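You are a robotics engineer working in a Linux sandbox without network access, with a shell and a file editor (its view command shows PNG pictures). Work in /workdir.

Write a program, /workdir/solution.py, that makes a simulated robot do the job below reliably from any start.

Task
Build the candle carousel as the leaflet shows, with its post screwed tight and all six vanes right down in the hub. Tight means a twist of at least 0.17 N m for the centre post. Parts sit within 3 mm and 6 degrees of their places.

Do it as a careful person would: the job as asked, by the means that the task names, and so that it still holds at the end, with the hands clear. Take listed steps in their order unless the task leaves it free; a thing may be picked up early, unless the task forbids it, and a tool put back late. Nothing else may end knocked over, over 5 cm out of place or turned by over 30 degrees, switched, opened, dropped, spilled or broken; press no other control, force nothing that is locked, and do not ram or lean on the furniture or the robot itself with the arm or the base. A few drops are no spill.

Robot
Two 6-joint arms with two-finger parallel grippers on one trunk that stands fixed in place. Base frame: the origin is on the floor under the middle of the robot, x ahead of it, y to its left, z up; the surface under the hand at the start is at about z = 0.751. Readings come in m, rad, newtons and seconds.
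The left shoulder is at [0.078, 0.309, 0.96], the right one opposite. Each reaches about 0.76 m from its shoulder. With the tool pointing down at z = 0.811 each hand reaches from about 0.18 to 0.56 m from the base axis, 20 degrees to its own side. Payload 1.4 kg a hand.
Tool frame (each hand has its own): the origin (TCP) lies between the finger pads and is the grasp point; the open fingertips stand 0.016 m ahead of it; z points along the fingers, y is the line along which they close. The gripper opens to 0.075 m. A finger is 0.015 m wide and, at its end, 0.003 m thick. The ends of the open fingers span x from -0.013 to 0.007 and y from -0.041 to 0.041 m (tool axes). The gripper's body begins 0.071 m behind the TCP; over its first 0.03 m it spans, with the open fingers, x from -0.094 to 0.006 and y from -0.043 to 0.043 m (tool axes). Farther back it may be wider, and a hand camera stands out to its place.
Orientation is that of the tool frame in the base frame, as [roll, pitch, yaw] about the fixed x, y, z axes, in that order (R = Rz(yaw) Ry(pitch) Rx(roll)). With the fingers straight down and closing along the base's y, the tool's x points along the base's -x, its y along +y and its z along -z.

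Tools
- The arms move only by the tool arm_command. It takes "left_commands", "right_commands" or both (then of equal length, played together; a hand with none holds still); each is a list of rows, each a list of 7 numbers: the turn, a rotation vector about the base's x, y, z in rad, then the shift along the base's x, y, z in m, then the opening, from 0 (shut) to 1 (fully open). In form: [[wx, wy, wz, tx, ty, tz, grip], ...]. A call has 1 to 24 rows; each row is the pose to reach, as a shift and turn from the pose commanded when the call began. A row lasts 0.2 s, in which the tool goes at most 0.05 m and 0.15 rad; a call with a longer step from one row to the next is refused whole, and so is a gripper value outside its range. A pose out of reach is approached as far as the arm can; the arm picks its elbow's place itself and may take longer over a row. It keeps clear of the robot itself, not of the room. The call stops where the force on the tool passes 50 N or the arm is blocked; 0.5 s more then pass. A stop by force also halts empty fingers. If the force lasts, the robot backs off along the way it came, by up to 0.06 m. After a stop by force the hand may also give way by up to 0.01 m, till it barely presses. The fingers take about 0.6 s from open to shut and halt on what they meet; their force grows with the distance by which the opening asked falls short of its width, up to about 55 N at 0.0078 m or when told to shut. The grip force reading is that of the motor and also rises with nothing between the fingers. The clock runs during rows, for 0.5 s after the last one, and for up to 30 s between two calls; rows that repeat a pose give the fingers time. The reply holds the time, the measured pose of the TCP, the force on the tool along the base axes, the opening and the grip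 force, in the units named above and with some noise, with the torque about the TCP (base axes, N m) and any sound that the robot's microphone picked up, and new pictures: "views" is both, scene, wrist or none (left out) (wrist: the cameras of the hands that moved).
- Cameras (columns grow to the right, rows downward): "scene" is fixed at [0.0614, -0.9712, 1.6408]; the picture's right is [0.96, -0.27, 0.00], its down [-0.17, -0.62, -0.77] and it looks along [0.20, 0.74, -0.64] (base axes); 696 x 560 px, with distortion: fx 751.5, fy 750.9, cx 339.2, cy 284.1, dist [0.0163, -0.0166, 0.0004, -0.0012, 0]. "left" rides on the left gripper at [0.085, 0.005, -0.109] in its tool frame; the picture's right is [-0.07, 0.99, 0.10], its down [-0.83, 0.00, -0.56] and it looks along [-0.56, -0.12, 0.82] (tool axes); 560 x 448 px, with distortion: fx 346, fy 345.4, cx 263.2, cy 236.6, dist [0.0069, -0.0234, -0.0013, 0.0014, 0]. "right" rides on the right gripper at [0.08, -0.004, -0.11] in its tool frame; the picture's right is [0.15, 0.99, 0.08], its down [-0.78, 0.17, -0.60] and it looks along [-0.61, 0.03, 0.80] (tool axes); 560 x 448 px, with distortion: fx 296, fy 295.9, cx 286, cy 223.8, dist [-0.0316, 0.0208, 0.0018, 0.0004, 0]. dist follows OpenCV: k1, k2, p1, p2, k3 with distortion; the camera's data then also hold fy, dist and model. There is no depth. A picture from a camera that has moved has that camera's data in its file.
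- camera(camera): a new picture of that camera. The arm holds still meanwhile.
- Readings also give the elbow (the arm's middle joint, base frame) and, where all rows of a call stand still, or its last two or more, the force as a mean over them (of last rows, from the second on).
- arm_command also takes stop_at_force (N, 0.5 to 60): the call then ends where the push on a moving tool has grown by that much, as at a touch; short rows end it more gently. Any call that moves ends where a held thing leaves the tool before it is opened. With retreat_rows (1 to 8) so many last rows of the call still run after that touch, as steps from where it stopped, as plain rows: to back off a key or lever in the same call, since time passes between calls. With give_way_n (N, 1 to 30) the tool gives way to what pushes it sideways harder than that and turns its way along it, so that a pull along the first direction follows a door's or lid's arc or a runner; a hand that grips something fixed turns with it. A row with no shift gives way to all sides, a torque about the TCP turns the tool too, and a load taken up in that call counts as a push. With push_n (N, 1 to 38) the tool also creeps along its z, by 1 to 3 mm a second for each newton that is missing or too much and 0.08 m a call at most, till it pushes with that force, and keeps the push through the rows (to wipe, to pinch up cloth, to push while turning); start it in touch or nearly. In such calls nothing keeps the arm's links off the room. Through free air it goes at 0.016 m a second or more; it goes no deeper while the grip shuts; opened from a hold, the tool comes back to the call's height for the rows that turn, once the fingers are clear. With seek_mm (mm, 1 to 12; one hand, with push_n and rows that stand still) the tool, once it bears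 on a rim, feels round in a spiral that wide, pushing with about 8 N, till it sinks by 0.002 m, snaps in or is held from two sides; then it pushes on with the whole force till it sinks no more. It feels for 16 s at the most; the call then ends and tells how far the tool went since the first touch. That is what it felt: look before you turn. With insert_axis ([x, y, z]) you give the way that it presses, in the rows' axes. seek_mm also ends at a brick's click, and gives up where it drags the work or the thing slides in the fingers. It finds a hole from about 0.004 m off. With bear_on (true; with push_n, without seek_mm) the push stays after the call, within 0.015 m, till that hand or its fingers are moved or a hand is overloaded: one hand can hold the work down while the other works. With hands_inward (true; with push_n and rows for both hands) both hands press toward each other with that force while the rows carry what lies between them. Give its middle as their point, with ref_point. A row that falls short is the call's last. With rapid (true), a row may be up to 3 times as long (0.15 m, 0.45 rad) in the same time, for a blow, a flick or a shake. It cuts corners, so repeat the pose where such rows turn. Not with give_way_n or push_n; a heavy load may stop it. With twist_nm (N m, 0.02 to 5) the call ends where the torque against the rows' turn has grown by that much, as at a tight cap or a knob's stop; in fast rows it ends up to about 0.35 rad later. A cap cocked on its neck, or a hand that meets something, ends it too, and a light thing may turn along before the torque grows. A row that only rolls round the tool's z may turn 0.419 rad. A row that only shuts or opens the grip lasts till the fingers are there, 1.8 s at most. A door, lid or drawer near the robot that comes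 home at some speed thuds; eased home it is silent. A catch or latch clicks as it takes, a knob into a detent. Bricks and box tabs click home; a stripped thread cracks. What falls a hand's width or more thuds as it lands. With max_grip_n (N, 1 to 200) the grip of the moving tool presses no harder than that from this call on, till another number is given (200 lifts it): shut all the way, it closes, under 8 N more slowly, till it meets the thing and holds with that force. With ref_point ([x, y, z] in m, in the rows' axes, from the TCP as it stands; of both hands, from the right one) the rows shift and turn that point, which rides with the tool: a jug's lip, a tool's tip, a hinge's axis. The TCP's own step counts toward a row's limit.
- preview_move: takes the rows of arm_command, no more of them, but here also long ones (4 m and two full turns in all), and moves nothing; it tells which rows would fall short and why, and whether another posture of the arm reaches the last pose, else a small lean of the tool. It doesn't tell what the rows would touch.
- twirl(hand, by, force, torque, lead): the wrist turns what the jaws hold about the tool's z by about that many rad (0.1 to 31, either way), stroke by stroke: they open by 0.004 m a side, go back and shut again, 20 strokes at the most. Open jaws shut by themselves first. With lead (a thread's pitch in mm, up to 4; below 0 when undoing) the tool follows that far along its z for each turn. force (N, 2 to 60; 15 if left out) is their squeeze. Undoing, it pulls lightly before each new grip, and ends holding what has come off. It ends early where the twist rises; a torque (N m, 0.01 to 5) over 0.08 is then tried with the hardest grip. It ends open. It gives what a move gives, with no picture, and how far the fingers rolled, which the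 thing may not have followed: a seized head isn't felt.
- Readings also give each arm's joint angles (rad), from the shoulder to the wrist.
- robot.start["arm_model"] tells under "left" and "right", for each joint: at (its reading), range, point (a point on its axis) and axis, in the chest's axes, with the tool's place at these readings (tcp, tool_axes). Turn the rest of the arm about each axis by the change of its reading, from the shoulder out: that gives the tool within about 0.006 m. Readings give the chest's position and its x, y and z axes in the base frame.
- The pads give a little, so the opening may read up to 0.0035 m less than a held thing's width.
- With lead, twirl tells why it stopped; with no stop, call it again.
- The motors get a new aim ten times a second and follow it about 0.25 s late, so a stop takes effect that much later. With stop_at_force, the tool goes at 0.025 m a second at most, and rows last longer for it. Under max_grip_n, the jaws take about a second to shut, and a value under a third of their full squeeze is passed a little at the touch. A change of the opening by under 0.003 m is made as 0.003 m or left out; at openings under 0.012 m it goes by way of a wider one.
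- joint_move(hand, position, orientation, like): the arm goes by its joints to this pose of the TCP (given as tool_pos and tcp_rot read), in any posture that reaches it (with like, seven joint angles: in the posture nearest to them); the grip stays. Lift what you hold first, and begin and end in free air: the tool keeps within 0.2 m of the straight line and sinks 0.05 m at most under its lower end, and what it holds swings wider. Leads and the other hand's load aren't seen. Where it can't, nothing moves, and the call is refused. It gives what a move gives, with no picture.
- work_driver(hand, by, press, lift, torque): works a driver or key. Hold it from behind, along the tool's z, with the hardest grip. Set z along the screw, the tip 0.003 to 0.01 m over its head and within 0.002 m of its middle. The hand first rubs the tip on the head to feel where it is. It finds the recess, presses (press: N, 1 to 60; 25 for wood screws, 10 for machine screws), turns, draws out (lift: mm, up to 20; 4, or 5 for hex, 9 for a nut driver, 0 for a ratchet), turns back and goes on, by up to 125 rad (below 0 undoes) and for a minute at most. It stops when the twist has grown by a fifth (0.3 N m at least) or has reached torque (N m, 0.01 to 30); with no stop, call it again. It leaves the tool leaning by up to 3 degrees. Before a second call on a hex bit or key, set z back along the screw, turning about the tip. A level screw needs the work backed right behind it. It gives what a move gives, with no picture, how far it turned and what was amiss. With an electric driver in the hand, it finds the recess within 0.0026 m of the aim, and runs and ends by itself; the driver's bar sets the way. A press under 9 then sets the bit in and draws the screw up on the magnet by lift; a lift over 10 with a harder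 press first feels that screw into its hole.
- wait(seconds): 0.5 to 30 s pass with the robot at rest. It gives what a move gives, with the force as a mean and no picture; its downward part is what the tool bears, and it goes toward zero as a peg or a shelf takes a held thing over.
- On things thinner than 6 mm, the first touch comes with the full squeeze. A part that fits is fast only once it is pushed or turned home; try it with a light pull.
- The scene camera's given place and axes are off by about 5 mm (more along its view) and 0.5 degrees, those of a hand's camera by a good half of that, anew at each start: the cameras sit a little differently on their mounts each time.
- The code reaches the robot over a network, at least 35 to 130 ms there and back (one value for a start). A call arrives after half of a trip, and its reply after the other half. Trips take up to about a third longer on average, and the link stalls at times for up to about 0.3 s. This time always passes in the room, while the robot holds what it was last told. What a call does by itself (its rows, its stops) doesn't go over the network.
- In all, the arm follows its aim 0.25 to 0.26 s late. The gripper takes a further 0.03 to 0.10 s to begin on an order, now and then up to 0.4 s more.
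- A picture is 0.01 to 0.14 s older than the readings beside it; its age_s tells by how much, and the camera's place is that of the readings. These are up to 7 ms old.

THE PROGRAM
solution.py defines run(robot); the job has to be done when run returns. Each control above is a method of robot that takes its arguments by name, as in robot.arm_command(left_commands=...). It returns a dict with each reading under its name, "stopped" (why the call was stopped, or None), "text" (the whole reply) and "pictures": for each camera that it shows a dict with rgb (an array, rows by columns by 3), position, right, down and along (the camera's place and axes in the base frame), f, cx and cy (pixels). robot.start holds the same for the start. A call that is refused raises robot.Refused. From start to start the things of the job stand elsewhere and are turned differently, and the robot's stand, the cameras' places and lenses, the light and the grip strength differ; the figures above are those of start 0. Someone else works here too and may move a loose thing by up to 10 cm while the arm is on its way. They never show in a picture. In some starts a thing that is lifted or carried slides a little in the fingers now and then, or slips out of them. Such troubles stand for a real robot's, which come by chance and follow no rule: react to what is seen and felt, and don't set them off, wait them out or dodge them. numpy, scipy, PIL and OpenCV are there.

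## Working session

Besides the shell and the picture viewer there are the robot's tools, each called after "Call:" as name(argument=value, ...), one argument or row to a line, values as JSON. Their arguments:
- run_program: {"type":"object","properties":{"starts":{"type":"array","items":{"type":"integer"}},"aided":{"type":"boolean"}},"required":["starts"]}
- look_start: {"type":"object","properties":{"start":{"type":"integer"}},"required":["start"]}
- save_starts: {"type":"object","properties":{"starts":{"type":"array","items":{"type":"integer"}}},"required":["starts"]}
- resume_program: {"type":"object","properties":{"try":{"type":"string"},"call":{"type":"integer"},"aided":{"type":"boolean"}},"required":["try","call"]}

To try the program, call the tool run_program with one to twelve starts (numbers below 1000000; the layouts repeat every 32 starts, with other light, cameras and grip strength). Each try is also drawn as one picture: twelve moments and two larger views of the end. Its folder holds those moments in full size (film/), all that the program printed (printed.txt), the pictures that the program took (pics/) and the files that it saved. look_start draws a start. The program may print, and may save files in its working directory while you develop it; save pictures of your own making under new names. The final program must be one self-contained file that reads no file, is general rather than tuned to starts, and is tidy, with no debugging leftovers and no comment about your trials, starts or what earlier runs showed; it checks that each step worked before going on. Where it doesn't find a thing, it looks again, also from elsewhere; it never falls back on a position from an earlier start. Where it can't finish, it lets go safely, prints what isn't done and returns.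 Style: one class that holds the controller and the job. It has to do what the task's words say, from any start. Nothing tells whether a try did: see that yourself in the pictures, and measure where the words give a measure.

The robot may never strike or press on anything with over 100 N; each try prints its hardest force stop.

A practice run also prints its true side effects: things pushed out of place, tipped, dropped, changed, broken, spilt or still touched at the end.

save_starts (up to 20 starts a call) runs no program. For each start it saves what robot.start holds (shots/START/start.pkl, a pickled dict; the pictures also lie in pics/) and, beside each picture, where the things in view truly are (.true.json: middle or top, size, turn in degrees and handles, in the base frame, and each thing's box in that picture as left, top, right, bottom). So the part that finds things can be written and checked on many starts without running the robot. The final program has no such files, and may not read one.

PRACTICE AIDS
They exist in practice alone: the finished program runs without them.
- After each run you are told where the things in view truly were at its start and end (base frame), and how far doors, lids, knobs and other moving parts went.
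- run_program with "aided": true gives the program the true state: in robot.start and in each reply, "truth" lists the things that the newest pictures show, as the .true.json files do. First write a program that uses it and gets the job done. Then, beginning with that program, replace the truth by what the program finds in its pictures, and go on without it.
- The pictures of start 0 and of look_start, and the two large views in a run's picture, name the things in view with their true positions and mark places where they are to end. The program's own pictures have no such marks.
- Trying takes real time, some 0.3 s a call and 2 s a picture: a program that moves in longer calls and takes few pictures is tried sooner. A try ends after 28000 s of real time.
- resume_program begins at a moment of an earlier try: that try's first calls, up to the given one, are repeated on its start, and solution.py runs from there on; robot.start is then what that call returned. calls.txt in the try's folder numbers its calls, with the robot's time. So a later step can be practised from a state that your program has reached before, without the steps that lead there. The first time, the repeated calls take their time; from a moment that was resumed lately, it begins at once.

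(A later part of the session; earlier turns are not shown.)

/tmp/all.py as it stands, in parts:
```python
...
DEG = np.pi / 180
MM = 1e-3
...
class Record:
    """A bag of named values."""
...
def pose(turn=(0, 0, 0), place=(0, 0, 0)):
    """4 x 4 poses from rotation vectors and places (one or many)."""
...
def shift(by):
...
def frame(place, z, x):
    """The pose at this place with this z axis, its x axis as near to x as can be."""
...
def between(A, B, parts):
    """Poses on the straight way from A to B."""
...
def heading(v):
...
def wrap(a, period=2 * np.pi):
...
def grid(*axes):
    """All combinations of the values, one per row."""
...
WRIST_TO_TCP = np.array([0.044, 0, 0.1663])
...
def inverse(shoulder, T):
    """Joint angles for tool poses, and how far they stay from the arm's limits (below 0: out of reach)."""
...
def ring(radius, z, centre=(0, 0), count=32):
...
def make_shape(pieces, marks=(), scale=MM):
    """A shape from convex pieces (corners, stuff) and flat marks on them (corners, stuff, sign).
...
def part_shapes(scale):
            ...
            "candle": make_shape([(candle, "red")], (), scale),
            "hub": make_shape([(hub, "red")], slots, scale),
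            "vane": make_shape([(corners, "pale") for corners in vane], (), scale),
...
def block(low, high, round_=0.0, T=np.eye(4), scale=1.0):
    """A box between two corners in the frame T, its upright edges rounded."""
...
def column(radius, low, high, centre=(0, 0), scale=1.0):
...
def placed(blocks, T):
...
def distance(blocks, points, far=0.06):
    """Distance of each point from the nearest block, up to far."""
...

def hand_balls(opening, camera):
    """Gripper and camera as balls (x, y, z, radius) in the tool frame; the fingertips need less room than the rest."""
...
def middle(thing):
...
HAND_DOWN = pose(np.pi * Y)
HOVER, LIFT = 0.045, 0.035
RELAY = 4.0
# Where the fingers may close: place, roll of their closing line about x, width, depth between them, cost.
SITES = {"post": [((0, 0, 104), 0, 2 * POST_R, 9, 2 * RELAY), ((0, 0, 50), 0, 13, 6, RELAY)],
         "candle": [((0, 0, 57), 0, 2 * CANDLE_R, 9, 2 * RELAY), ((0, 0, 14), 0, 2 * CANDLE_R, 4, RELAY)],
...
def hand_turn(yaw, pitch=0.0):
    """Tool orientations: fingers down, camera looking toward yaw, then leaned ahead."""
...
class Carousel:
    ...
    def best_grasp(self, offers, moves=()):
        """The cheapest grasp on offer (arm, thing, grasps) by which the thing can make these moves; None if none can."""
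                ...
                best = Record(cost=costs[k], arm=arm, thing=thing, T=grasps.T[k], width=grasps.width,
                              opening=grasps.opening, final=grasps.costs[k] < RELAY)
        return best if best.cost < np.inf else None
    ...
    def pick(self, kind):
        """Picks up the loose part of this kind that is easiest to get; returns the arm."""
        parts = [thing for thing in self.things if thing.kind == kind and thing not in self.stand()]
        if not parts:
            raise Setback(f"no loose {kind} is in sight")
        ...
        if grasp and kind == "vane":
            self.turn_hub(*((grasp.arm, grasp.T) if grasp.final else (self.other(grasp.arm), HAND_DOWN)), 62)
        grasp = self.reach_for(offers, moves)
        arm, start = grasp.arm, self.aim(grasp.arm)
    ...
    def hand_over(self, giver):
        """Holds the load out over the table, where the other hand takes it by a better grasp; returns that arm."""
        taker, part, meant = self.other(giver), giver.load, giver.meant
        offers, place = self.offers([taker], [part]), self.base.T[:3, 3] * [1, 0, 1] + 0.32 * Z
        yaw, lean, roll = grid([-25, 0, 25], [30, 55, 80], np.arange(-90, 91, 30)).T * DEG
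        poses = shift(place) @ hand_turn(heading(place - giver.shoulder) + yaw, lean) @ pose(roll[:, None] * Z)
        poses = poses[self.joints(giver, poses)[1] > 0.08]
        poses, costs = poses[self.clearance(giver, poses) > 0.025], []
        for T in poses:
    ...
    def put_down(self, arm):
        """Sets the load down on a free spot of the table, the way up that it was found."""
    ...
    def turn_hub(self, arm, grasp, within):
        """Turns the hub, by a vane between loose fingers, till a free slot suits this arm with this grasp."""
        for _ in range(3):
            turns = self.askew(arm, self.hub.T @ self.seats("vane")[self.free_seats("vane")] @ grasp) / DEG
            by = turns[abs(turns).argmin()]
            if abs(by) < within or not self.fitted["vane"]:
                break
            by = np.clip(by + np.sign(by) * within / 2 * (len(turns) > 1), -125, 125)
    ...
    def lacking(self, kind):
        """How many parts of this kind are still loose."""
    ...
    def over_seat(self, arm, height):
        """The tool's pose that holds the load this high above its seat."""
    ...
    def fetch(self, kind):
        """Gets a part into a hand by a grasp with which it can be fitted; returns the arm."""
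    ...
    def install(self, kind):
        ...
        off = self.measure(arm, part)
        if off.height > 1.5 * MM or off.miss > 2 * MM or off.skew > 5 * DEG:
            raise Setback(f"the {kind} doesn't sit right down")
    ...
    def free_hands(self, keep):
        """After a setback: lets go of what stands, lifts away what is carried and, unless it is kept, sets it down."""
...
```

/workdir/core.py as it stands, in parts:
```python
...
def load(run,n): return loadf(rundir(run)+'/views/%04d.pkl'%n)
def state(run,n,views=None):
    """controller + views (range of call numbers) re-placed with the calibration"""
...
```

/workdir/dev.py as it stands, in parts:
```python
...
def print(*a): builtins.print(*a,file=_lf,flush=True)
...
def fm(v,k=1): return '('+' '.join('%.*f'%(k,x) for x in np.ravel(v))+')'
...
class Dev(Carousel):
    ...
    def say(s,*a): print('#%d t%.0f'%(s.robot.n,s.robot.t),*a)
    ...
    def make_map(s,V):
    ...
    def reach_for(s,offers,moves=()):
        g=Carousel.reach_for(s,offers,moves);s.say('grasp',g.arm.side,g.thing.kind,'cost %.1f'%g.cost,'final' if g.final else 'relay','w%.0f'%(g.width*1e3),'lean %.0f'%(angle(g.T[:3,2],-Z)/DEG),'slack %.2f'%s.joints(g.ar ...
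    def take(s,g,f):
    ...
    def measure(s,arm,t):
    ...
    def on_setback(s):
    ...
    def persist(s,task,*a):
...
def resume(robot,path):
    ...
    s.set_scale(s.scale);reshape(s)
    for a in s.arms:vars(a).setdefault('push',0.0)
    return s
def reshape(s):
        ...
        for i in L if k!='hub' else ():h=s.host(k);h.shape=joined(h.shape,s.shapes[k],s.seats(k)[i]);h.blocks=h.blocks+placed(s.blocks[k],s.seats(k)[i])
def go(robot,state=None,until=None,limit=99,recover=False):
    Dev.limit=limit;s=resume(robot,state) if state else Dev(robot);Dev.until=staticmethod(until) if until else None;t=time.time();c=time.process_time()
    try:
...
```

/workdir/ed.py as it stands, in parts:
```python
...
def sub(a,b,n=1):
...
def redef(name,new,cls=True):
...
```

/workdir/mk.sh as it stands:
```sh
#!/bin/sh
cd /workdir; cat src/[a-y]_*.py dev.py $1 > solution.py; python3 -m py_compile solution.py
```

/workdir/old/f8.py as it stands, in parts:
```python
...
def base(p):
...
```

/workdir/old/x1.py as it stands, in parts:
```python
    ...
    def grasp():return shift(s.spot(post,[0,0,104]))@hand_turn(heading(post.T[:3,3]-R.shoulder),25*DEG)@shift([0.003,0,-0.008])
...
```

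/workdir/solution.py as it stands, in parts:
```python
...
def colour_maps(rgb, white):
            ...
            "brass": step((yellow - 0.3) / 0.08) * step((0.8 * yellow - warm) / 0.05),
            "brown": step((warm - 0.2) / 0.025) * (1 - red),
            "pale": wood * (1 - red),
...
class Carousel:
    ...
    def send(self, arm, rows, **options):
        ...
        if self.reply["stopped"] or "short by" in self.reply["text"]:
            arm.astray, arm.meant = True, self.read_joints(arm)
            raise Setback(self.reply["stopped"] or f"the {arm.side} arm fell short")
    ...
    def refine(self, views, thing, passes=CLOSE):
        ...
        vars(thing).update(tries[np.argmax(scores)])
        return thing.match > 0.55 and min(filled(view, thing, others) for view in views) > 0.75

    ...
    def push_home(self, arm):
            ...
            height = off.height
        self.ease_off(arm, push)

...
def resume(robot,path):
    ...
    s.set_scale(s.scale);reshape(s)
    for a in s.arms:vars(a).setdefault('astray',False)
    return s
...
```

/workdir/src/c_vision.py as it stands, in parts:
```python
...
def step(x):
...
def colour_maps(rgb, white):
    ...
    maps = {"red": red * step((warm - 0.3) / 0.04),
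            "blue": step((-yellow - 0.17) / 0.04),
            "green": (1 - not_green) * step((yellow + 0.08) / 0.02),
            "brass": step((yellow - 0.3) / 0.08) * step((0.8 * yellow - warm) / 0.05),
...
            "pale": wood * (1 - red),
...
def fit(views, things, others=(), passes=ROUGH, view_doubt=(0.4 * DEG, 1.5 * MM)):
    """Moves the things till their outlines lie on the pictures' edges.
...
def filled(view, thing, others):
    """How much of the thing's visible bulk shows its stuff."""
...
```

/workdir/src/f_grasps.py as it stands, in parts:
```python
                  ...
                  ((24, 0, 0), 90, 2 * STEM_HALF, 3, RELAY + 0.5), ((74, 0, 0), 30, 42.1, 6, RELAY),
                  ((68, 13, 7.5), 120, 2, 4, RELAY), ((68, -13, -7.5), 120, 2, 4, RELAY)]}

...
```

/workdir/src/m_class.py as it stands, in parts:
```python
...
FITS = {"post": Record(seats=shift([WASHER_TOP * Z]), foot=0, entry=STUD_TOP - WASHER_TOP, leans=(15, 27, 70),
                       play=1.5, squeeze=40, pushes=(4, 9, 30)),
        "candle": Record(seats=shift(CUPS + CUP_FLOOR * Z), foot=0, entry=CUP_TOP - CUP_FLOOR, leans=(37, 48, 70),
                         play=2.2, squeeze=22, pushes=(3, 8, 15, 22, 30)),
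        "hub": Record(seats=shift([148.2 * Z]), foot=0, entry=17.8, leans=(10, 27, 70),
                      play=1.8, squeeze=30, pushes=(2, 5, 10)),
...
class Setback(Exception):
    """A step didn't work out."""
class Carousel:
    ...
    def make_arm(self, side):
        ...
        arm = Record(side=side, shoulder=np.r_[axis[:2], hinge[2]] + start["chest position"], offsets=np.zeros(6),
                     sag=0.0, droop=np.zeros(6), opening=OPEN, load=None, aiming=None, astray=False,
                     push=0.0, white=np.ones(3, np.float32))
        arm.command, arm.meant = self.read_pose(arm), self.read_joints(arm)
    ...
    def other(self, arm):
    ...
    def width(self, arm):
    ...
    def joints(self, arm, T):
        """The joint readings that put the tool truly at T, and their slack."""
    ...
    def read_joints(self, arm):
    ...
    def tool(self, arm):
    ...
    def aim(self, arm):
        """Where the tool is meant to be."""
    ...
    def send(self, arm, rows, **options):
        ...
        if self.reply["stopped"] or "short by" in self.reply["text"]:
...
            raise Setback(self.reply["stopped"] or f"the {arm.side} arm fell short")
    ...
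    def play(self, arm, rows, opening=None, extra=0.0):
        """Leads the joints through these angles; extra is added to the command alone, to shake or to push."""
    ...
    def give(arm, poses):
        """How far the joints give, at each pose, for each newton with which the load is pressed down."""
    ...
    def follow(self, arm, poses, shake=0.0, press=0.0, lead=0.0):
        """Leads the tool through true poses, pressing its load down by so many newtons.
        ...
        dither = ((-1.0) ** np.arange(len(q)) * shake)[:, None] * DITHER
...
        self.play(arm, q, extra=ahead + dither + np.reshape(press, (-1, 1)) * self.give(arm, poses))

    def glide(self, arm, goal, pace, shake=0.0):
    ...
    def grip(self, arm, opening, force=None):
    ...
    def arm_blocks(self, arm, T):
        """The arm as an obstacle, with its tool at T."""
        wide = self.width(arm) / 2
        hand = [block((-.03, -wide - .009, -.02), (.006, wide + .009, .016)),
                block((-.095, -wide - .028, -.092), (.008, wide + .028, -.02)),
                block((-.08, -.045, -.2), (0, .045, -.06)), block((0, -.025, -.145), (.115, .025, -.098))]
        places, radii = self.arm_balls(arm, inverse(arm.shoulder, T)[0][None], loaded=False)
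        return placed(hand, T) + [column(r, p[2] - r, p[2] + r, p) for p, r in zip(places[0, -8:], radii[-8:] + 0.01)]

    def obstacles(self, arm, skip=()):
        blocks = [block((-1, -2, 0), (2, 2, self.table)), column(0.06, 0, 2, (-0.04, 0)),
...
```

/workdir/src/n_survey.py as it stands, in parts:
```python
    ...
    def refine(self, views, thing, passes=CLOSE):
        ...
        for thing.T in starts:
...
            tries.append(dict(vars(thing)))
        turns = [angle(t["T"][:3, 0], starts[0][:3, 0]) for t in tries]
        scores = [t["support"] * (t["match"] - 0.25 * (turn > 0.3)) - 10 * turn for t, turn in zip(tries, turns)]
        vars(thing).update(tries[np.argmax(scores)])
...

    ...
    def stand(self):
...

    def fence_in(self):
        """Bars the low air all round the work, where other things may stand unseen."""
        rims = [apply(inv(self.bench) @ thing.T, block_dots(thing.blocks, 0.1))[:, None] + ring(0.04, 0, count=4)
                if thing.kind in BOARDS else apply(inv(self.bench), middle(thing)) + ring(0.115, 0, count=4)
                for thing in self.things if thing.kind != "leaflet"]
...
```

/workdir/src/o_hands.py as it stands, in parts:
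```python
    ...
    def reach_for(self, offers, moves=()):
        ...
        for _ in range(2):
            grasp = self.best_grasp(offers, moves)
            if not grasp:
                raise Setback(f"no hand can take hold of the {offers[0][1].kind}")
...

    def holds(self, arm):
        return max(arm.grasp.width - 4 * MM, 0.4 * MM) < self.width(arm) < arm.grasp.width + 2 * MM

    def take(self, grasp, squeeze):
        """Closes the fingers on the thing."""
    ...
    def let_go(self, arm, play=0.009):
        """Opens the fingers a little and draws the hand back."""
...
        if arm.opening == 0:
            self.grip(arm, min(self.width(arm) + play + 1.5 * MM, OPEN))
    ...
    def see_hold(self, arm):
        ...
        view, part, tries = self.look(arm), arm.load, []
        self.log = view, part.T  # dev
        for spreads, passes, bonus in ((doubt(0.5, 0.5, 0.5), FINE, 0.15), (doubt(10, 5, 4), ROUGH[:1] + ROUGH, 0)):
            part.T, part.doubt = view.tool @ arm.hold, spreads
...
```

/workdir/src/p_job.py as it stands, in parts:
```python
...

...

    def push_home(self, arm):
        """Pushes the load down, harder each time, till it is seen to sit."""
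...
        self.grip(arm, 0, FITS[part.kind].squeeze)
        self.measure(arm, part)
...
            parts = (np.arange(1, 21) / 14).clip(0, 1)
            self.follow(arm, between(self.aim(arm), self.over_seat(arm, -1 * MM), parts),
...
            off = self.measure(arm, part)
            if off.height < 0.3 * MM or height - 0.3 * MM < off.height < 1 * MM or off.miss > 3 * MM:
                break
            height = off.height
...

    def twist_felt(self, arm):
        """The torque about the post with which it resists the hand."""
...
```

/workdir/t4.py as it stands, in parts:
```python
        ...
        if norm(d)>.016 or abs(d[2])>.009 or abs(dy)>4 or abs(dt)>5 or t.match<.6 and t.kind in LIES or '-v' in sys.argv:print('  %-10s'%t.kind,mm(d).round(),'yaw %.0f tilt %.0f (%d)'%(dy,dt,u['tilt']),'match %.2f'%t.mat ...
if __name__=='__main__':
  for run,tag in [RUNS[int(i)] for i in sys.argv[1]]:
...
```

View /workdir/v/a.png

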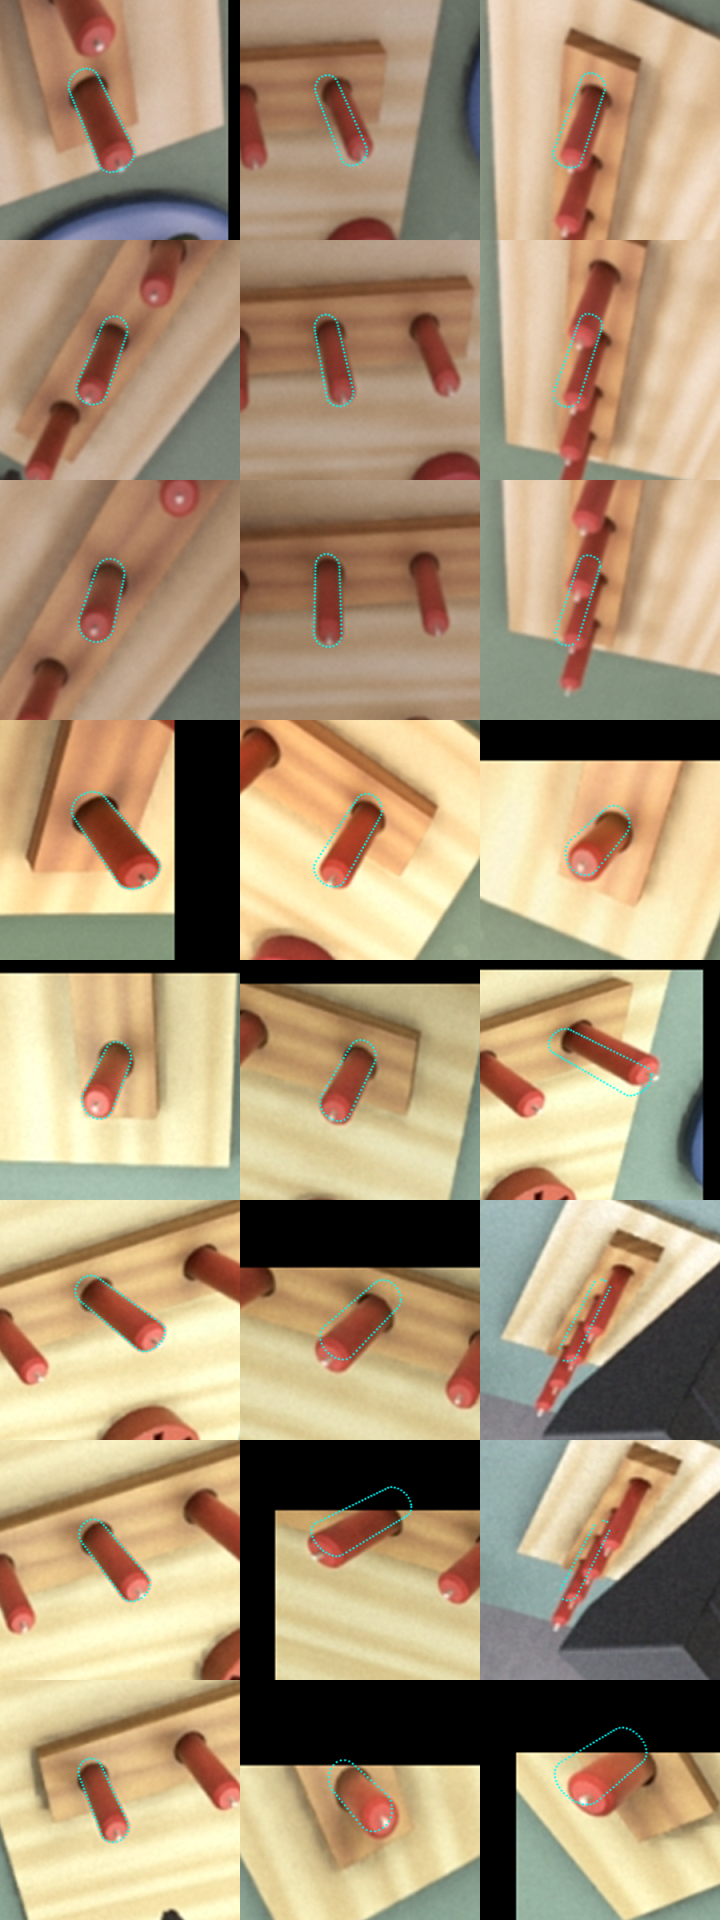

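```bash
cd /workdir && export OMP_NUM_THREADS=1 && python3 - <<'E'
from ed import *
sub('''            fit(views, [thing], others, passes)
            tries.append(dict(vars(thing)))
        turns =''','''            thing.fill = min(filled(view, thing, others) for view in fit(views, [thing], others, passes))
            tries.append(dict(vars(thing)))
        turns =''')
sub("return thing.match > 0.55 and min(filled(view, thing, others) for view in views) > 0.75","return thing.match > 0.55 and thing.fill > 0.75")
sub('''"brown": step((warm - 0.2) / 0.025) * (1 - red),''','''"brown": step((warm - 0.2) / 0.025) * step((0.42 - warm + 0.8 * yellow) / 0.04),''')
redef('ease_off','''
    def ease_off(self, arm):
        """Takes the push away without moving the tool; returns how its readings spring back as the arm unbends."""
        before = self.tool(arm)
        for count in (8, 3):
            parts = np.linspace(0, 1, count)
            self.follow(arm, between(self.aim(arm), self.tool(arm), parts), 0, arm.push * (1 - parts))
        return self.tool(arm) @ inv(before)
''')
sub('''        self.play(arm, q, extra=ahead + dither + np.reshape(press, (-1, 1)) * self.give(arm, poses))
''','''        arm.push = np.ravel(press)[-1]
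        self.play(arm, q, extra=ahead + dither + np.reshape(press, (-1, 1)) * self.give(arm, poses))
''')
sub("arm.astray, arm.meant = True, self.read_joints(arm)","arm.astray, arm.meant, arm.push = True, self.read_joints(arm), 0.0")
sub("aiming=None, astray=False,\n                     white","aiming=None, astray=False,\n                     push=0.0, white")
sub('''        """Opens the fingers a little and draws the hand back."""
''','''        """Opens the fingers a little and draws the hand back."""
        if arm.push:
            self.ease_off(arm)
''')
redef('push_home','''
    def push_home(self, arm):
        """Pushes the load down, harder each time, till it is seen to sit."""
        part, host, height = arm.load, self.host(arm.load.kind), np.inf
        self.grip(arm, 0, FITS[part.kind].squeeze)
        self.measure(arm, part)
        for push in FITS[part.kind].pushes:
            parts = (np.arange(1, 21) / 14).clip(0, 1)
            self.follow(arm, between(self.aim(arm), self.over_seat(arm, -1 * MM), parts),
                        np.r_[[0.5] * 16, 0.3, 0, 0, 0], arm.push + parts * (push - arm.push))
            off = self.measure(arm, part)
            if off.height < 0.3 * MM or height - 0.3 * MM < off.height < 1 * MM or off.miss > 3 * MM:
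                break
            height = off.height
        host.T = self.ease_off(arm) @ host.T
''')
sub("self.ease_off(arm, push)","self.ease_off(arm)",2)
sub("vars(a).setdefault('astray',False)","vars(a).setdefault('push',0.0)")
E
cat > lr <<'E'
#!/usr/bin/env python3
# lr RUN lo hi [regex to drop]
import sys,glob,re
n=0
for l in open(glob.glob('/workdir/runs/%s'%sys.argv[1])[0]+'/out.txt'):
    m=re.match(r'\s*!?#(\d+)',l);n=int(m[1]) if m else n
    if int(sys.argv[2])<=n<=int(sys.argv[3]) and 'CHECKPOINT setback' not in l and not(len(sys.argv)>4 and re.search(sys.argv[4],l)):print(re.sub(r' +',' ',re.sub(r' t\d+| B\(.*\) \S+ \d+','',l.rstrip()))[:150])
E
chmod +x lr; ./lr 034_start6 738 763; ./lr 034_start5 618 626; ./lr 034_start0 840 929 'meas'; ./lr 034_start7 745 796 'meas'
```

```text
#739 held (-0.3 0.1 -0.3)d (-0.1 0.0 -0.2)mm m0.94 lag(1.5 1.9 2.8) F(-0 0 1) w3.2
#740 locate hub (0.2 -0.3 0.5)d (1.7 0.7 -0.1)mm m0.90 err(1 7 -2) tilt 3/3
#743 meas vane h34.6 (-0.7 2.1) (-0.5 -0.5 -1.0) m0.93 0.89 lag(1.5 1.9 2.8) F(0 -1 1) w3.2 P-8
#746 meas vane h23.5 (-1.2 -0.3) (-0.1 -0.1 0.4) m0.92 0.88 lag(-1.2 0.8 0.0) F(0 1 -1) w3.2 P-8
#749 meas vane h21.2 (0.2 0.2) (0.0 -0.0 -0.5) m0.93 0.91 lag(0.2 -0.2 0.7) F(0 -1 1) w3.2 P-8
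#752 meas vane h16.2 (-0.1 -0.0) (-0.4 -0.5 -0.0) m0.92 0.92 lag(0.6 0.4 3.3) F(2 -0 2) w3.2 P-8
#755 meas vane h16.2 (-0.1 -0.1) (-0.4 -0.6 -0.1) m0.92 0.92 lag(0.5 0.3 3.2) F(0 -0 0) w3.0 P-8
#758 meas vane h-0.3 (-0.1 -0.3) (-0.6 -0.2 -0.0) m0.90 0.90 lag(0.2 1.0 -0.9) F(1 -1 8) w3.0 P-8
#763 meas vane h-0.1 (0.8 -0.9) (-1.0 -2.4 -4.4) m0.67 0.91 lag(-0.5 -0.1 0.7) F(-2 1 -2) w13.0 P-8
Setback: the vane doesn't sit right down.
#763 at install
#622 grasp right hub cost 1.8 final w53 lean 30 slack 0.71 lag(0.0 0.5 0.4) F(-0 -1 -0) w71.5
#626 held (-0.1 0.0 0.0)d (-0.2 0.1 0.2)mm m0.92 lag(-1.9 -0.6 -1.8) F(-1 -0 -0) w53.1
Setback: the hub isn't in the fingers as it was taken.
#626 at install > fetch > pick > see_hold > see_hold
#840 grasp right hub cost 1.8 final w4 lean 23 slack 0.41 lag(-0.5 0.1 -0.9) F(0 -0 1) w16.8
#843 locate hub (0.6 -4.2 11.1)d (-0.3 -2.2 0.7)mm m0.67 err(3 12 -3) tilt 4/3
#846 locate vane (-0.2 -2.3 0.4)d (0.6 -5.2 -0.3)mm m0.70 err(-7 19 -5) tilt 35/37 dyaw 3
#848 locate vane (0.2 2.5 -0.5)d (-6.8 0.7 1.6)mm m0.92 err(-13 18 -3) tilt 36/37 dyaw 1
#853 grasp left vane cost 10.7 relay w4 lean 68 slack 0.79 lag(-0.3 -0.6 -0.1) F(-1 -0 0) w22.1
#857 held (0.0 0.3 -0.2)d (-0.0 -1.0 0.1)mm m0.91 lag(-1.3 0.5 -2.6) F(-0 0 0) w3.4
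#860 held (0.1 2.5 0.1)d (-0.8 0.2 -0.3)mm m0.60 lag(-0.3 -0.9 -2.3) F(-0 0 0) w3.4
#862 locate vane (0.8 1.0 0.1)d (1.5 -2.2 1.3)mm m0.92 err(5 13 -1) tilt 31/31 dyaw 3
#864 locate vane (0.1 -0.1 0.1)d (0.3 -0.6 -0.0)mm m0.83 err(5 12 -1) tilt 31/31 dyaw 3
#869 grasp right vane cost 4.9 relay w47 lean 31 slack 0.76 lag(-0.3 0.6 -0.3) F(-1 -0 -0) w65.0
#874 held (0.1 -0.3 0.3)d (0.1 0.6 0.7)mm m0.93 lag(0.8 0.8 0.1) F(-1 0 -0) w45.6
#877 held (0.0 -0.4 0.2)d (-0.2 -0.2 0.1)mm m0.92 lag(0.3 0.4 -1.2) F(2 1 1) w45.6
#879 locate vane (-1.0 -0.3 -0.8)d (-3.2 3.0 -2.4)mm m0.95 err(0 12 -0) tilt 49/49 dyaw 2
#881 locate vane (-0.2 0.0 -0.2)d (0.4 -1.1 0.6)mm m0.94 err(-0 11 -1) tilt 49/49 dyaw 2
#885 grasp left vane cost 5.7 relay w13 lean 90 slack 0.77 lag(0.3 -0.1 0.6) F(-0 0 0) w31.4
#890 held (-0.4 0.2 -0.2)d (0.1 -0.4 -0.5)mm m0.94 lag(-0.1 -0.0 -1.3) F(0 0 1) w12.3
#893 held (-0.2 0.4 -0.1)d (-0.1 0.0 0.2)mm m0.87 lag(-0.0 -0.7 -1.3) F(0 -0 1) w12.3
#895 locate vane (1.4 -1.9 2.4)d (5.5 0.4 -0.9)mm m0.89 err(2 10 -2) tilt 169/169 dyaw 1
#897 locate vane (-1.0 0.1 -0.1)d (5.2 0.0 0.1)mm m0.88 err(0 6 -3) tilt 169/169 dyaw 1
#901 grasp right vane cost 4.9 relay w47 lean 122 slack 0.81 lag(0.3 -0.6 -0.6) F(0 -1 1) w64.7
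#907 held (-0.0 -0.1 -0.2)d (0.0 -0.2 0.0)mm m0.93 lag(1.1 0.5 1.5) F(-0 -0 0) w45.4
#907 seat 5 cost inf
#910 locate hub (0.7 0.2 0.2)d (0.9 -0.6 1.1)mm m0.73 err(4 13 -2) tilt 3/3
#912 locate hub (0.1 0.1 0.2)d (0.9 -1.4 -0.5)mm m0.70 err(5 14 -2) tilt 3/3
#914 grasp left hub cost 2.0 final w4 lean 23 slack 0.28 lag(-0.6 -0.3 0.0) F(-1 -0 -0) w17.4
#917 locate hub (-0.8 0.3 7.4)d (4.7 8.0 15.7)mm m0.68 err(2 12 -2) tilt 3/3
#921 locate hub (1.0 0.4 -0.1)d (1.7 1.8 -0.6)mm m0.66 err(4 13 -3) tilt 2/3
#923 locate hub (0.1 0.6 0.2)d (1.3 1.5 -1.5)mm m0.68 err(6 14 -5) tilt 2/3
#925 grasp left hub cost 1.8 final w4 lean 23 slack 0.34 lag(-0.5 -0.1 -1.0) F(-0 0 -0) w17.4
#928 locate hub (-0.1 -1.2 10.7)d (-2.0 0.2 2.5)mm m0.69 err(4 13 -2) tilt 3/3
#929 seat 5 cost inf
#929 seat 5 cost inf
#929 seat 5 cost inf
#929 seat 5 cost inf
#929 seat 5 cost inf
#929 seat 5 cost inf
#929 seat 5 cost inf
#929 seat 5 cost inf
#929 seat 5 cost inf
Setback: no seat can be reached with the vane.
#929 at install > start_part > bring_over
#748 grasp right vane cost 5.8 relay w13 lean 90 slack 0.82 lag(0.2 -0.1 -0.3) F(-1 -0 -0) w31.0
#753 held (1.2 0.0 -2.8)d (0.9 1.2 -0.4)mm m0.95 lag(1.4 -0.1 0.6) F(0 0 0) w12.4
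#756 held (-0.1 0.1 -0.1)d (-0.1 0.6 -0.0)mm m0.97 lag(-0.3 0.9 -0.0) F(0 0 0) w12.4
#758 locate vane (0.2 0.6 0.2)d (1.3 -1.2 2.3)mm m0.92 err(14 0 4) tilt 11/11 dyaw 1
#760 locate vane (0.2 -0.0 -0.2)d (2.4 0.1 0.0)mm m0.96 err(12 1 4) tilt 12/11 dyaw 1
#763 grasp left vane cost 4.9 relay w46 lean 58 slack 0.83 lag(0.5 -0.3 -0.5) F(-2 1 -1) w64.9
#768 held (0.1 0.1 -0.3)d (-0.0 0.3 -0.3)mm m0.93 lag(1.0 -0.4 -0.3) F(0 0 -0) w44.9
#771 held (0.2 -0.1 0.3)d (0.0 -0.1 -0.1)mm m0.97 lag(-1.1 -0.5 -0.7) F(-1 -0 1) w44.9
#773 locate vane (0.3 -1.0 1.3)d (-8.8 0.3 -0.1)mm m0.96 err(9 -6 -1) tilt 113/114 dyaw 1
#775 locate vane (0.0 0.1 0.0)d (0.2 0.6 -0.3)mm m0.95 err(10 -6 -1) tilt 113/114 dyaw 1
#778 grasp right vane cost 5.8 relay w13 lean 90 slack 0.75 lag(0.0 -0.4 -1.0) F(-0 -1 1) w32.3
#784 held (0.1 -0.3 0.1)d (0.1 0.2 -0.1)mm m0.93 lag(1.0 0.0 -2.3) F(1 -0 1) w12.2
#784 seat 1 cost inf
#787 locate hub (-0.6 -0.2 -0.1)d (-0.2 -1.8 -0.0)mm m0.89 err(12 -2 -1) tilt 3/3
#789 locate hub (-0.0 -0.0 -0.1)d (-0.6 -0.2 0.1)mm m0.88 err(11 -2 -1) tilt 3/3
#792 grasp left hub cost 2.0 final w4 lean 30 slack 0.38 lag(-0.4 -0.1 -0.8) F(0 0 0) w16.8
#795 locate hub (0.5 0.5 -9.9)d (1.6 0.5 0.3)mm m0.87 err(13 -1 -1) tilt 3/3
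#796 seat 1 cost inf
#796 seat 1 cost inf
#796 seat 1 cost inf
#796 seat 1 cost inf
#796 seat 1 cost inf
#796 seat 1 cost inf
#796 seat 1 cost inf
#796 seat 1 cost inf
#796 seat 1 cost inf
Setback: no seat can be reached with the vane.
#796 at install > start_part > bring_over
```

```bash
cd /workdir && export OMP_NUM_THREADS=1 && python3 - <<'E'
from ed import *
sub('''            "blue": step(''','''            "ruddy": step((warm - 0.8 * yellow - 0.17) / 0.04) * step((warm - 0.25) / 0.04),
            "blue": step(''')
sub('make_shape([(hub, "red")]','make_shape([(hub, "ruddy")]')
sub("off.skew > 5 * DEG","off.skew > 8 * DEG")
sub('''        wide = self.width(arm) / 2
        hand = [block((-.03, -wide - .009, -.02), (.006, wide + .009, .016)),
                block((-.095, -wide - .028, -.092), (.008, wide + .028, -.02)),
                block((-.08, -.045, -.2), (0, .045, -.06)), block((0, -.025, -.145), (.115, .025, -.098))]
        places, radii = self.arm_balls(arm, inverse(arm.shoulder, T)[0][None], loaded=False)
        return placed(hand, T) + [column(r, p[2] - r, p[2] + r, p) for p, r in zip(places[0, -8:], radii[-8:] + 0.01)]
''','''        places, radii = self.arm_balls(arm, inverse(arm.shoulder, T)[0][None], loaded=False)
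        links = [column(r, p[2] - r, p[2] + r, p) for p, r in zip(places[0, -8:], radii[-8:] + 0.01)]
        return placed(hand_blocks(self.width(arm)), T) + links
''')
sub('''def hand_balls(opening, camera):''','''def hand_blocks(opening):
    """Gripper and camera as an obstacle, in the tool frame."""
    wide = opening / 2
    return [block((-.03, -wide - .009, -.02), (.006, wide + .009, .016)),
            block((-.095, -wide - .028, -.092), (.008, wide + .028, -.02)),
            block((-.08, -.045, -.2), (0, .045, -.06)), block((0, -.025, -.145), (.115, .025, -.098))]


def hand_balls(opening, camera):''')
sub("2 * RELAY)","RELAY)",3)
sub("opening=grasps.opening, final=grasps.costs[k] < RELAY)","opening=grasps.opening, relays=int(grasps.costs[k] / RELAY))")
sub("'final' if g.final else 'relay'","'r%d'%g.relays")
redef('offers','''
    def meeting_poses(self, giver):
        """Tool poses in which an arm can hold a part out to the other one, high over the table."""
        place = self.base.T[:3, 3] * [1, 0, 1] + 0.32 * Z
        yaw, lean, roll = grid([-25, 0, 25], [30, 55, 80], np.arange(-90, 91, 30)).T * DEG
        poses = shift(place) @ hand_turn(heading(place - giver.shoulder) + yaw, lean) @ pose(roll[:, None] * Z)
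        return poses[self.joints(giver, poses)[1] > 0.08]

    def passable(self, giver, grasps, kind):
        """For each grasp, whether the other hand can take the part straight from it as it is to be fitted."""
        taker, first = self.other(giver), self.grasps[kind][0]
        finals = first.T[(abs(first.lean - FITS[kind].leans[1]) < 8) & (first.yaw % 45 == 0)]
        takes = inv(grasps.T[:96])[:, None] @ finals  # further grasps only go round a round part
        balls = hand_balls(first.opening, taker.mount)
        places = balls[:, :3] @ np.swapaxes(takes[..., :3, :3], 2, 3) + takes[..., None, :3, 3]
        given, taken = np.nonzero((distance(hand_blocks(grasps.width), places) - balls[:, 3]).min(2) > 0.014)
        gives = self.meeting_poses(giver)[:, None]
        takes = gives @ takes[given, taken]
        aside = ((takes - gives) @ np.r_[-WRIST_TO_TCP, 1])[..., 1] * np.sign(taker.shoulder[1])
        ways = ((inverse(taker.shoulder, takes)[1] > 0.2) & (aside > 0.12)).sum(0)
        return np.resize(np.isin(np.arange(96), given[ways > 1]), len(grasps.T))

    def offers(self, arms, parts):
        """All grasps of loose parts; each hand-over that is needed before the part can be fitted costs RELAY."""
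        result, kind = [], parts[0].kind
        first, (least, best, most) = self.grasps[kind][0], FITS[kind].leans
        for arm in arms:
            toward = heading(self.base.T[:3, 3] - arm.shoulder)
            seat = self.seats(kind)[0] if kind == "vane" else shift(self.seats(kind)[0, 2, 3] * Z)
            seats = pose((toward - first.yaw * DEG)[:, None] * Z, self.base.T[:3, 3]) @ seat
            seats[:, 2, 3] += self.host(kind).T[2, 3] - self.base.T[2, 3]
            slack = self.joints(arm, shift([[0 * Z], [0.035 * Z]]) @ seats @ first.T)[1].min(0)
            fits = (first.lean >= least) & (first.lean <= most) & (slack > 0.08) & np.isfinite(first.costs)
            direct = abs(first.lean - best) / 40 + 0.1 / slack.clip(0.08)
            direct += 1.5 * (kind == "vane") * (first.yaw > 0)  # that way round, the blade hides the hub
            for grasps in self.grasps[kind]:
                costs = grasps.costs + RELAY * ~self.passable(arm, grasps, kind)
                priced = Record(**{**vars(grasps), "costs": np.where(fits & (grasps is first), direct, costs)})
                result += [(arm, part, priced) for part in parts]
        return result
''')
sub('''            self.turn_hub(*((grasp.arm, grasp.T) if grasp.final else (self.other(grasp.arm), HAND_DOWN)), 62)
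''','''            fitter = self.other(grasp.arm) if grasp.relays % 2 else grasp.arm
            self.turn_hub(fitter, HAND_DOWN if grasp.relays else grasp.T, 62)
''')
sub('''        offers, place = self.offers([taker], [part]), self.base.T[:3, 3] * [1, 0, 1] + 0.32 * Z
        yaw, lean, roll = grid([-25, 0, 25], [30, 55, 80], np.arange(-90, 91, 30)).T * DEG
        poses = shift(place) @ hand_turn(heading(place - giver.shoulder) + yaw, lean) @ pose(roll[:, None] * Z)
        poses = poses[self.joints(giver, poses)[1] > 0.08]
''','''        offers, poses = self.offers([taker], [part]), self.meeting_poses(giver)
''')
sub('''        for _ in range(3):
            if not arm.grasp.final:
                arm = self.hand_over(arm)
        return arm
''','''        for _ in range(5):
            if not arm.grasp.relays:
                return arm
            arm = self.hand_over(arm)
        raise Setback(f"no hand gets the {kind} the right way round")
''')
redef('survey','''
    def loose(self, kind):
        return [thing for thing in self.things if thing.kind == kind and thing not in self.stand()]

    def survey(self, stray):
        """Looks over the table, and closely at where a grasp last failed; while parts are missing, from elsewhere too.

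        With a part in hand, it looks only for the stand.
        """
        free, views = [arm for arm in self.arms if not arm.load], []
        for further in (0, 0.6, 1.2):
            for arm in free:
                views += self.tour(arm, stray + further)
                for T in self.letdowns[-1:]:
                    views += self.circle(arm, T[:3, 3], 3, [0.2, 0.25])
                self.park(arm)
            if len(free) < 2:
                return self.find_stand(views)
            self.make_map(views)
            if all(len(self.loose(kind)) >= self.lacking(kind) for kind in FITS):
                return
''')
sub("parts = [thing for thing in self.things if thing.kind == kind and thing not in self.stand()]\n        if not parts","parts = self.loose(kind)\n        if not parts")
E
sed -i "s/' relay ' in l/bool(re.search('grasp.*vane.* r[12] ',l))/" sm
cat > gp.py <<'E'
from core import *
def named_blocks(s,arm):
    B=[('table',block((-1,-2,0),(2,2,s.table))),('trunk',column(0.06,0,2,(-0.04,0))),('chest',block((-0.1,-0.48,0),(0.155,0.48,arm.shoulder[2]-0.085))),('sh',column(0.06,0,arm.shoulder[2]+0.1,arm.shoulder))]
    B+=[('fence%d'%i,b) for i,b in enumerate(s.fences)]
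    for j,t in enumerate(s.things): B+=[('%s%d.%d'%(t.kind,j,i),b) for i,b in enumerate(placed(t.blocks,t.T))]
    return B+[('other',b) for i,b in enumerate(s.arm_blocks(s.other(arm),s.aim(s.other(arm))))]
def why(s,p):
    print(p.kind,s.things.index(p),fm(middle(p),3),'rpy',fm(Rotation.from_matrix(p.T[:3,:3]).as_euler('xyz')/DEG,0))
    for i,(arm,t,g) in enumerate(s.offers(s.arms,[p])):
        B=named_blocks(s,arm);P=np.array([p.T@g.T,p.T@g.T@shift(-HOVER*Z),shift(LIFT*Z)@p.T@g.T]);sl=s.joints(arm,P)[1].min(0);K=np.flatnonzero((sl>.03)&np.isfinite(g.costs))
        if not len(K):continue
        R=np.array([s.clearance(arm,P[j,K],g.opening,loaded=False) for j in range(3)])
        o=[]
        for k in np.argsort(-R.min(0))[:2]:
            j=R[:,k].argmin();r=[s.clearance(arm,P[j,K[k]][None],g.opening,loaded=False,blocks=[b])[0] for n,b in B]
            o.append('y%d l%d c%.1f %.1f %s@%d'%(g.yaw[K[k]],g.lean[K[k]],g.costs[K[k]],R[j,k]*1e3,B[np.argmin(r)][0],j))
        print('  ',arm.side,i%len(s.grasps[p.kind]),o)
if __name__=='__main__':
    s,V,TR=state(sys.argv[1],sys.argv[2]);reshape(s);t=time.time();O=s.offers(s.arms,s.loose(sys.argv[3])[:1]);print(time.time()-t,[int((g.costs<2*RELAY).sum()) for a,p,g in O])
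    for p in s.loose(sys.argv[3]):why(s,p)
E
python3 gp.py 034_start7 1004 vane
```

```text
0.1399979591369629 [6, 0, 0, 29, 50, 49, 6, 0, 0, 36, 31, 34]
vane 5 (0.346 0.380 0.761) rpy (-30 9 11)
   left 0 ['y0 l22 c0.4 -0.3 fence0@1', 'y0 l15 c1.1 -4.1 fence0@0']
   left 2 ['y0 l45 c8.5 -10.8 chest@1', 'y0 l52 c8.5 -23.1 chest@1']
   left 3 ['y0 l52 c8.0 -2.7 vane board4.1@0', 'y0 l45 c8.0 -3.6 vane board4.1@0']
   left 4 ['y180 l-127 c8.0 -37.4 fence0@1', 'y180 l-135 c8.0 -48.7 fence0@1']
   left 5 ['y180 l-135 c8.0 -38.6 fence0@0', 'y0 l37 c8.0 -50.0 table@1']
   right 2 ['y180 l-15 c8.5 2.7 vane board4.0@0', 'y180 l-7 c8.5 0.9 vane board4.0@0']
   right 5 ['y180 l-37 c8.0 -30.1 table@0', 'y0 l67 c4.0 -31.4 table@0']
vane 6 (0.607 0.237 0.767) rpy (-31 15 -112)
   left 2 ['y180 l-15 c8.5 -8.4 vane board4.2@0', 'y180 l-7 c8.5 -10.4 vane board4.2@0']
   left 4 ['y0 l30 c8.0 -41.4 vane board4.2@0']
   left 5 ['y180 l-37 c8.0 -21.7 vane board4.0@0', 'y180 l-30 c8.0 -22.0 table@0']
   right 3 ['y180 l60 c8.0 -68.6 table@0', 'y180 l67 c8.0 -87.4 table@0']
```

```bash
cd /workdir && export OMP_NUM_THREADS=1 && python3 - <<'E'
from ed import *
sub('''((68, -13, -7.5), 120, 2, 4, RELAY)]}''','''((68, -13, -7.5), 120, 2, 4, RELAY),
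                  *[((18, 0, 0), side * roll, width, 5, RELAY + 3)
                    for roll, width in ((22, 8), (45, 11), (68, 12.4)) for side in (-1, 1)]]}''')
redef('holds','''
    def holds(self, arm):
        return 0.4 * MM < self.width(arm) < arm.grasp.width + 2 * MM
''')
sub('''        self.log = view, part.T  # dev
        for spreads''','''        if part.kind == "vane" and self.width(arm) < 6 * MM < arm.grasp.width:  # the stem has rolled flat
            arm.hold = arm.hold @ pose(wrap(heading(arm.hold[1, 1:3]), np.pi) * X)
        self.log = view, view.tool @ arm.hold  # dev
        for spreads''')
sub('''    def fence_in(self):
        """Bars the low air all round the work, where other things may stand unseen."""''','''    def fence_in(self, wider=0.0):
        """Bars the low air all round the work, where other things may stand unseen."""''')
sub("ring(0.04, 0, count=4)","ring(0.04 + wider, 0)")
sub("ring(0.115, 0, count=4)","ring(0.115 + wider, 0)")
sub('''        grasp = self.best_grasp(offers, moves)
        if grasp and kind == "vane":''','''        for wider in (0, 0.02, 0.04):
            self.fence_in(wider)
            grasp = self.best_grasp(offers, moves)
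            if grasp and (grasp.relays < 2 or wider):
                break
        if grasp and kind == "vane":''')
E
python3 gp.py 034_start7 1004 vane
cat > x2.py <<'E'
class Exp(Dev):
    def build(s):
        for task in (s.get_bearings,s.tune_arms):s.persist(task)
        s.host=lambda k:Record(T=s.base.T@s.seats('hub')[0]);s.place_stand=lambda *a:None;s.check=lambda tag:s.say('CHECKPOINT',tag)
        G=s.grasps['vane'];O=s.offers
        for fam in ((8,9),(10,11),(6,7),(8,9)):
            parts=s.loose('vane');parts=[p for p in parts if p.T[2,2]<.95] or parts
            def offers(arms,P):
                return O(arms,P) if len(arms)==1 else [o for i,o in enumerate(O(arms,parts)) if i//len(parts)%len(G) in fam]
            s.offers=offers
            try:
                s.say('family',fam);arm=s.fetch('vane')
                s.put_down(arm);s.park(arm);s.survey(1)
            except Setback as e:
                print('Setback:',e);s.on_setback();s.free_hands(False);s.survey(1)
Dev=Exp
def run(robot):
    go(robot,limit=5)
E
./mk.sh x2.py
```

```text
0.26094484329223633 [6, 0, 0, 29, 50, 49, 0, 0, 0, 0, 0, 0, 6, 0, 0, 36, 31, 34, 0, 0, 0, 0, 0, 0]
vane 5 (0.346 0.380 0.761) rpy (-30 9 11)
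   left 0 ['y0 l22 c0.4 -0.3 fence0@1', 'y0 l15 c1.1 -4.1 fence0@0']
   left 2 ['y0 l45 c8.5 -10.8 chest@1', 'y0 l52 c8.5 -23.1 chest@1']
   left 3 ['y0 l52 c8.0 -2.7 vane board4.1@0', 'y0 l45 c8.0 -3.6 vane board4.1@0']
   left 4 ['y180 l-127 c8.0 -37.4 fence0@1', 'y180 l-135 c8.0 -48.7 fence0@1']
   left 5 ['y180 l-135 c8.0 -38.6 fence0@0', 'y0 l37 c8.0 -50.0 table@1']
   left 6 ['y0 l45 c11.0 -37.9 chest@1', 'y0 l37 c11.0 -39.8 fence0@0']
   left 7 ['y0 l22 c11.0 10.6 vane5.2@0', 'y0 l15 c11.0 9.1 vane5.2@0']
   left 8 ['y0 l37 c11.0 -36.9 chest@1', 'y0 l30 c11.0 -40.6 fence0@1']
   left 9 ['y0 l30 c11.0 10.7 table@0', 'y0 l22 c11.0 9.3 vane5.2@0']
   left 10 ['y180 l-157 c11.0 -36.5 table@1', 'y180 l-165 c11.0 -46.9 table@0']
   left 11 ['y0 l22 c11.0 5.9 table@0', 'y0 l30 c11.0 5.3 table@0']
   right 2 ['y180 l-15 c8.5 2.7 vane board4.0@0', 'y180 l-7 c8.5 0.9 vane board4.0@0']
   right 5 ['y180 l-37 c8.0 -30.1 table@0', 'y0 l67 c4.0 -31.4 table@0']
   right 10 ['y180 l-157 c11.0 -21.7 table@0']
vane 6 (0.607 0.237 0.767) rpy (-31 15 -112)
   left 2 ['y180 l-15 c8.5 -8.4 vane board4.2@0', 'y180 l-7 c8.5 -10.4 vane board4.2@0']
   left 4 ['y0 l30 c8.0 -41.4 vane board4.2@0']
   left 5 ['y180 l-37 c8.0 -21.7 vane board4.0@0', 'y180 l-30 c8.0 -22.0 table@0']
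   left 9 ['y180 l0 c11.0 9.6 vane board4.2@0', 'y180 l-7 c11.0 9.3 vane board4.2@0']
   left 10 ['y180 l-165 c11.0 -24.1 vane board4.2@1']
   left 11 ['y180 l22 c11.0 0.8 vane board4.2@0', 'y180 l15 c11.0 0.1 vane board4.2@0']
   right 3 ['y180 l60 c8.0 -68.6 table@0', 'y180 l67 c8.0 -87.4 table@0']
```

```bash
cd /workdir && sed -i 's/^Dev=Exp$//; s/^    go(robot,limit=5)/    go(robot,limit=5,cls=Exp if int(os.getcwd().split("start")[-1])>1000 else Dev)/' x2.py && python3 - <<'E'
from ed import *
sub("recover=False):","recover=False,cls=None):")
sub("if state else Dev(robot)","if state else (cls or Dev)(robot)")
E
./mk.sh x2.py
```

```text
(no output)
```

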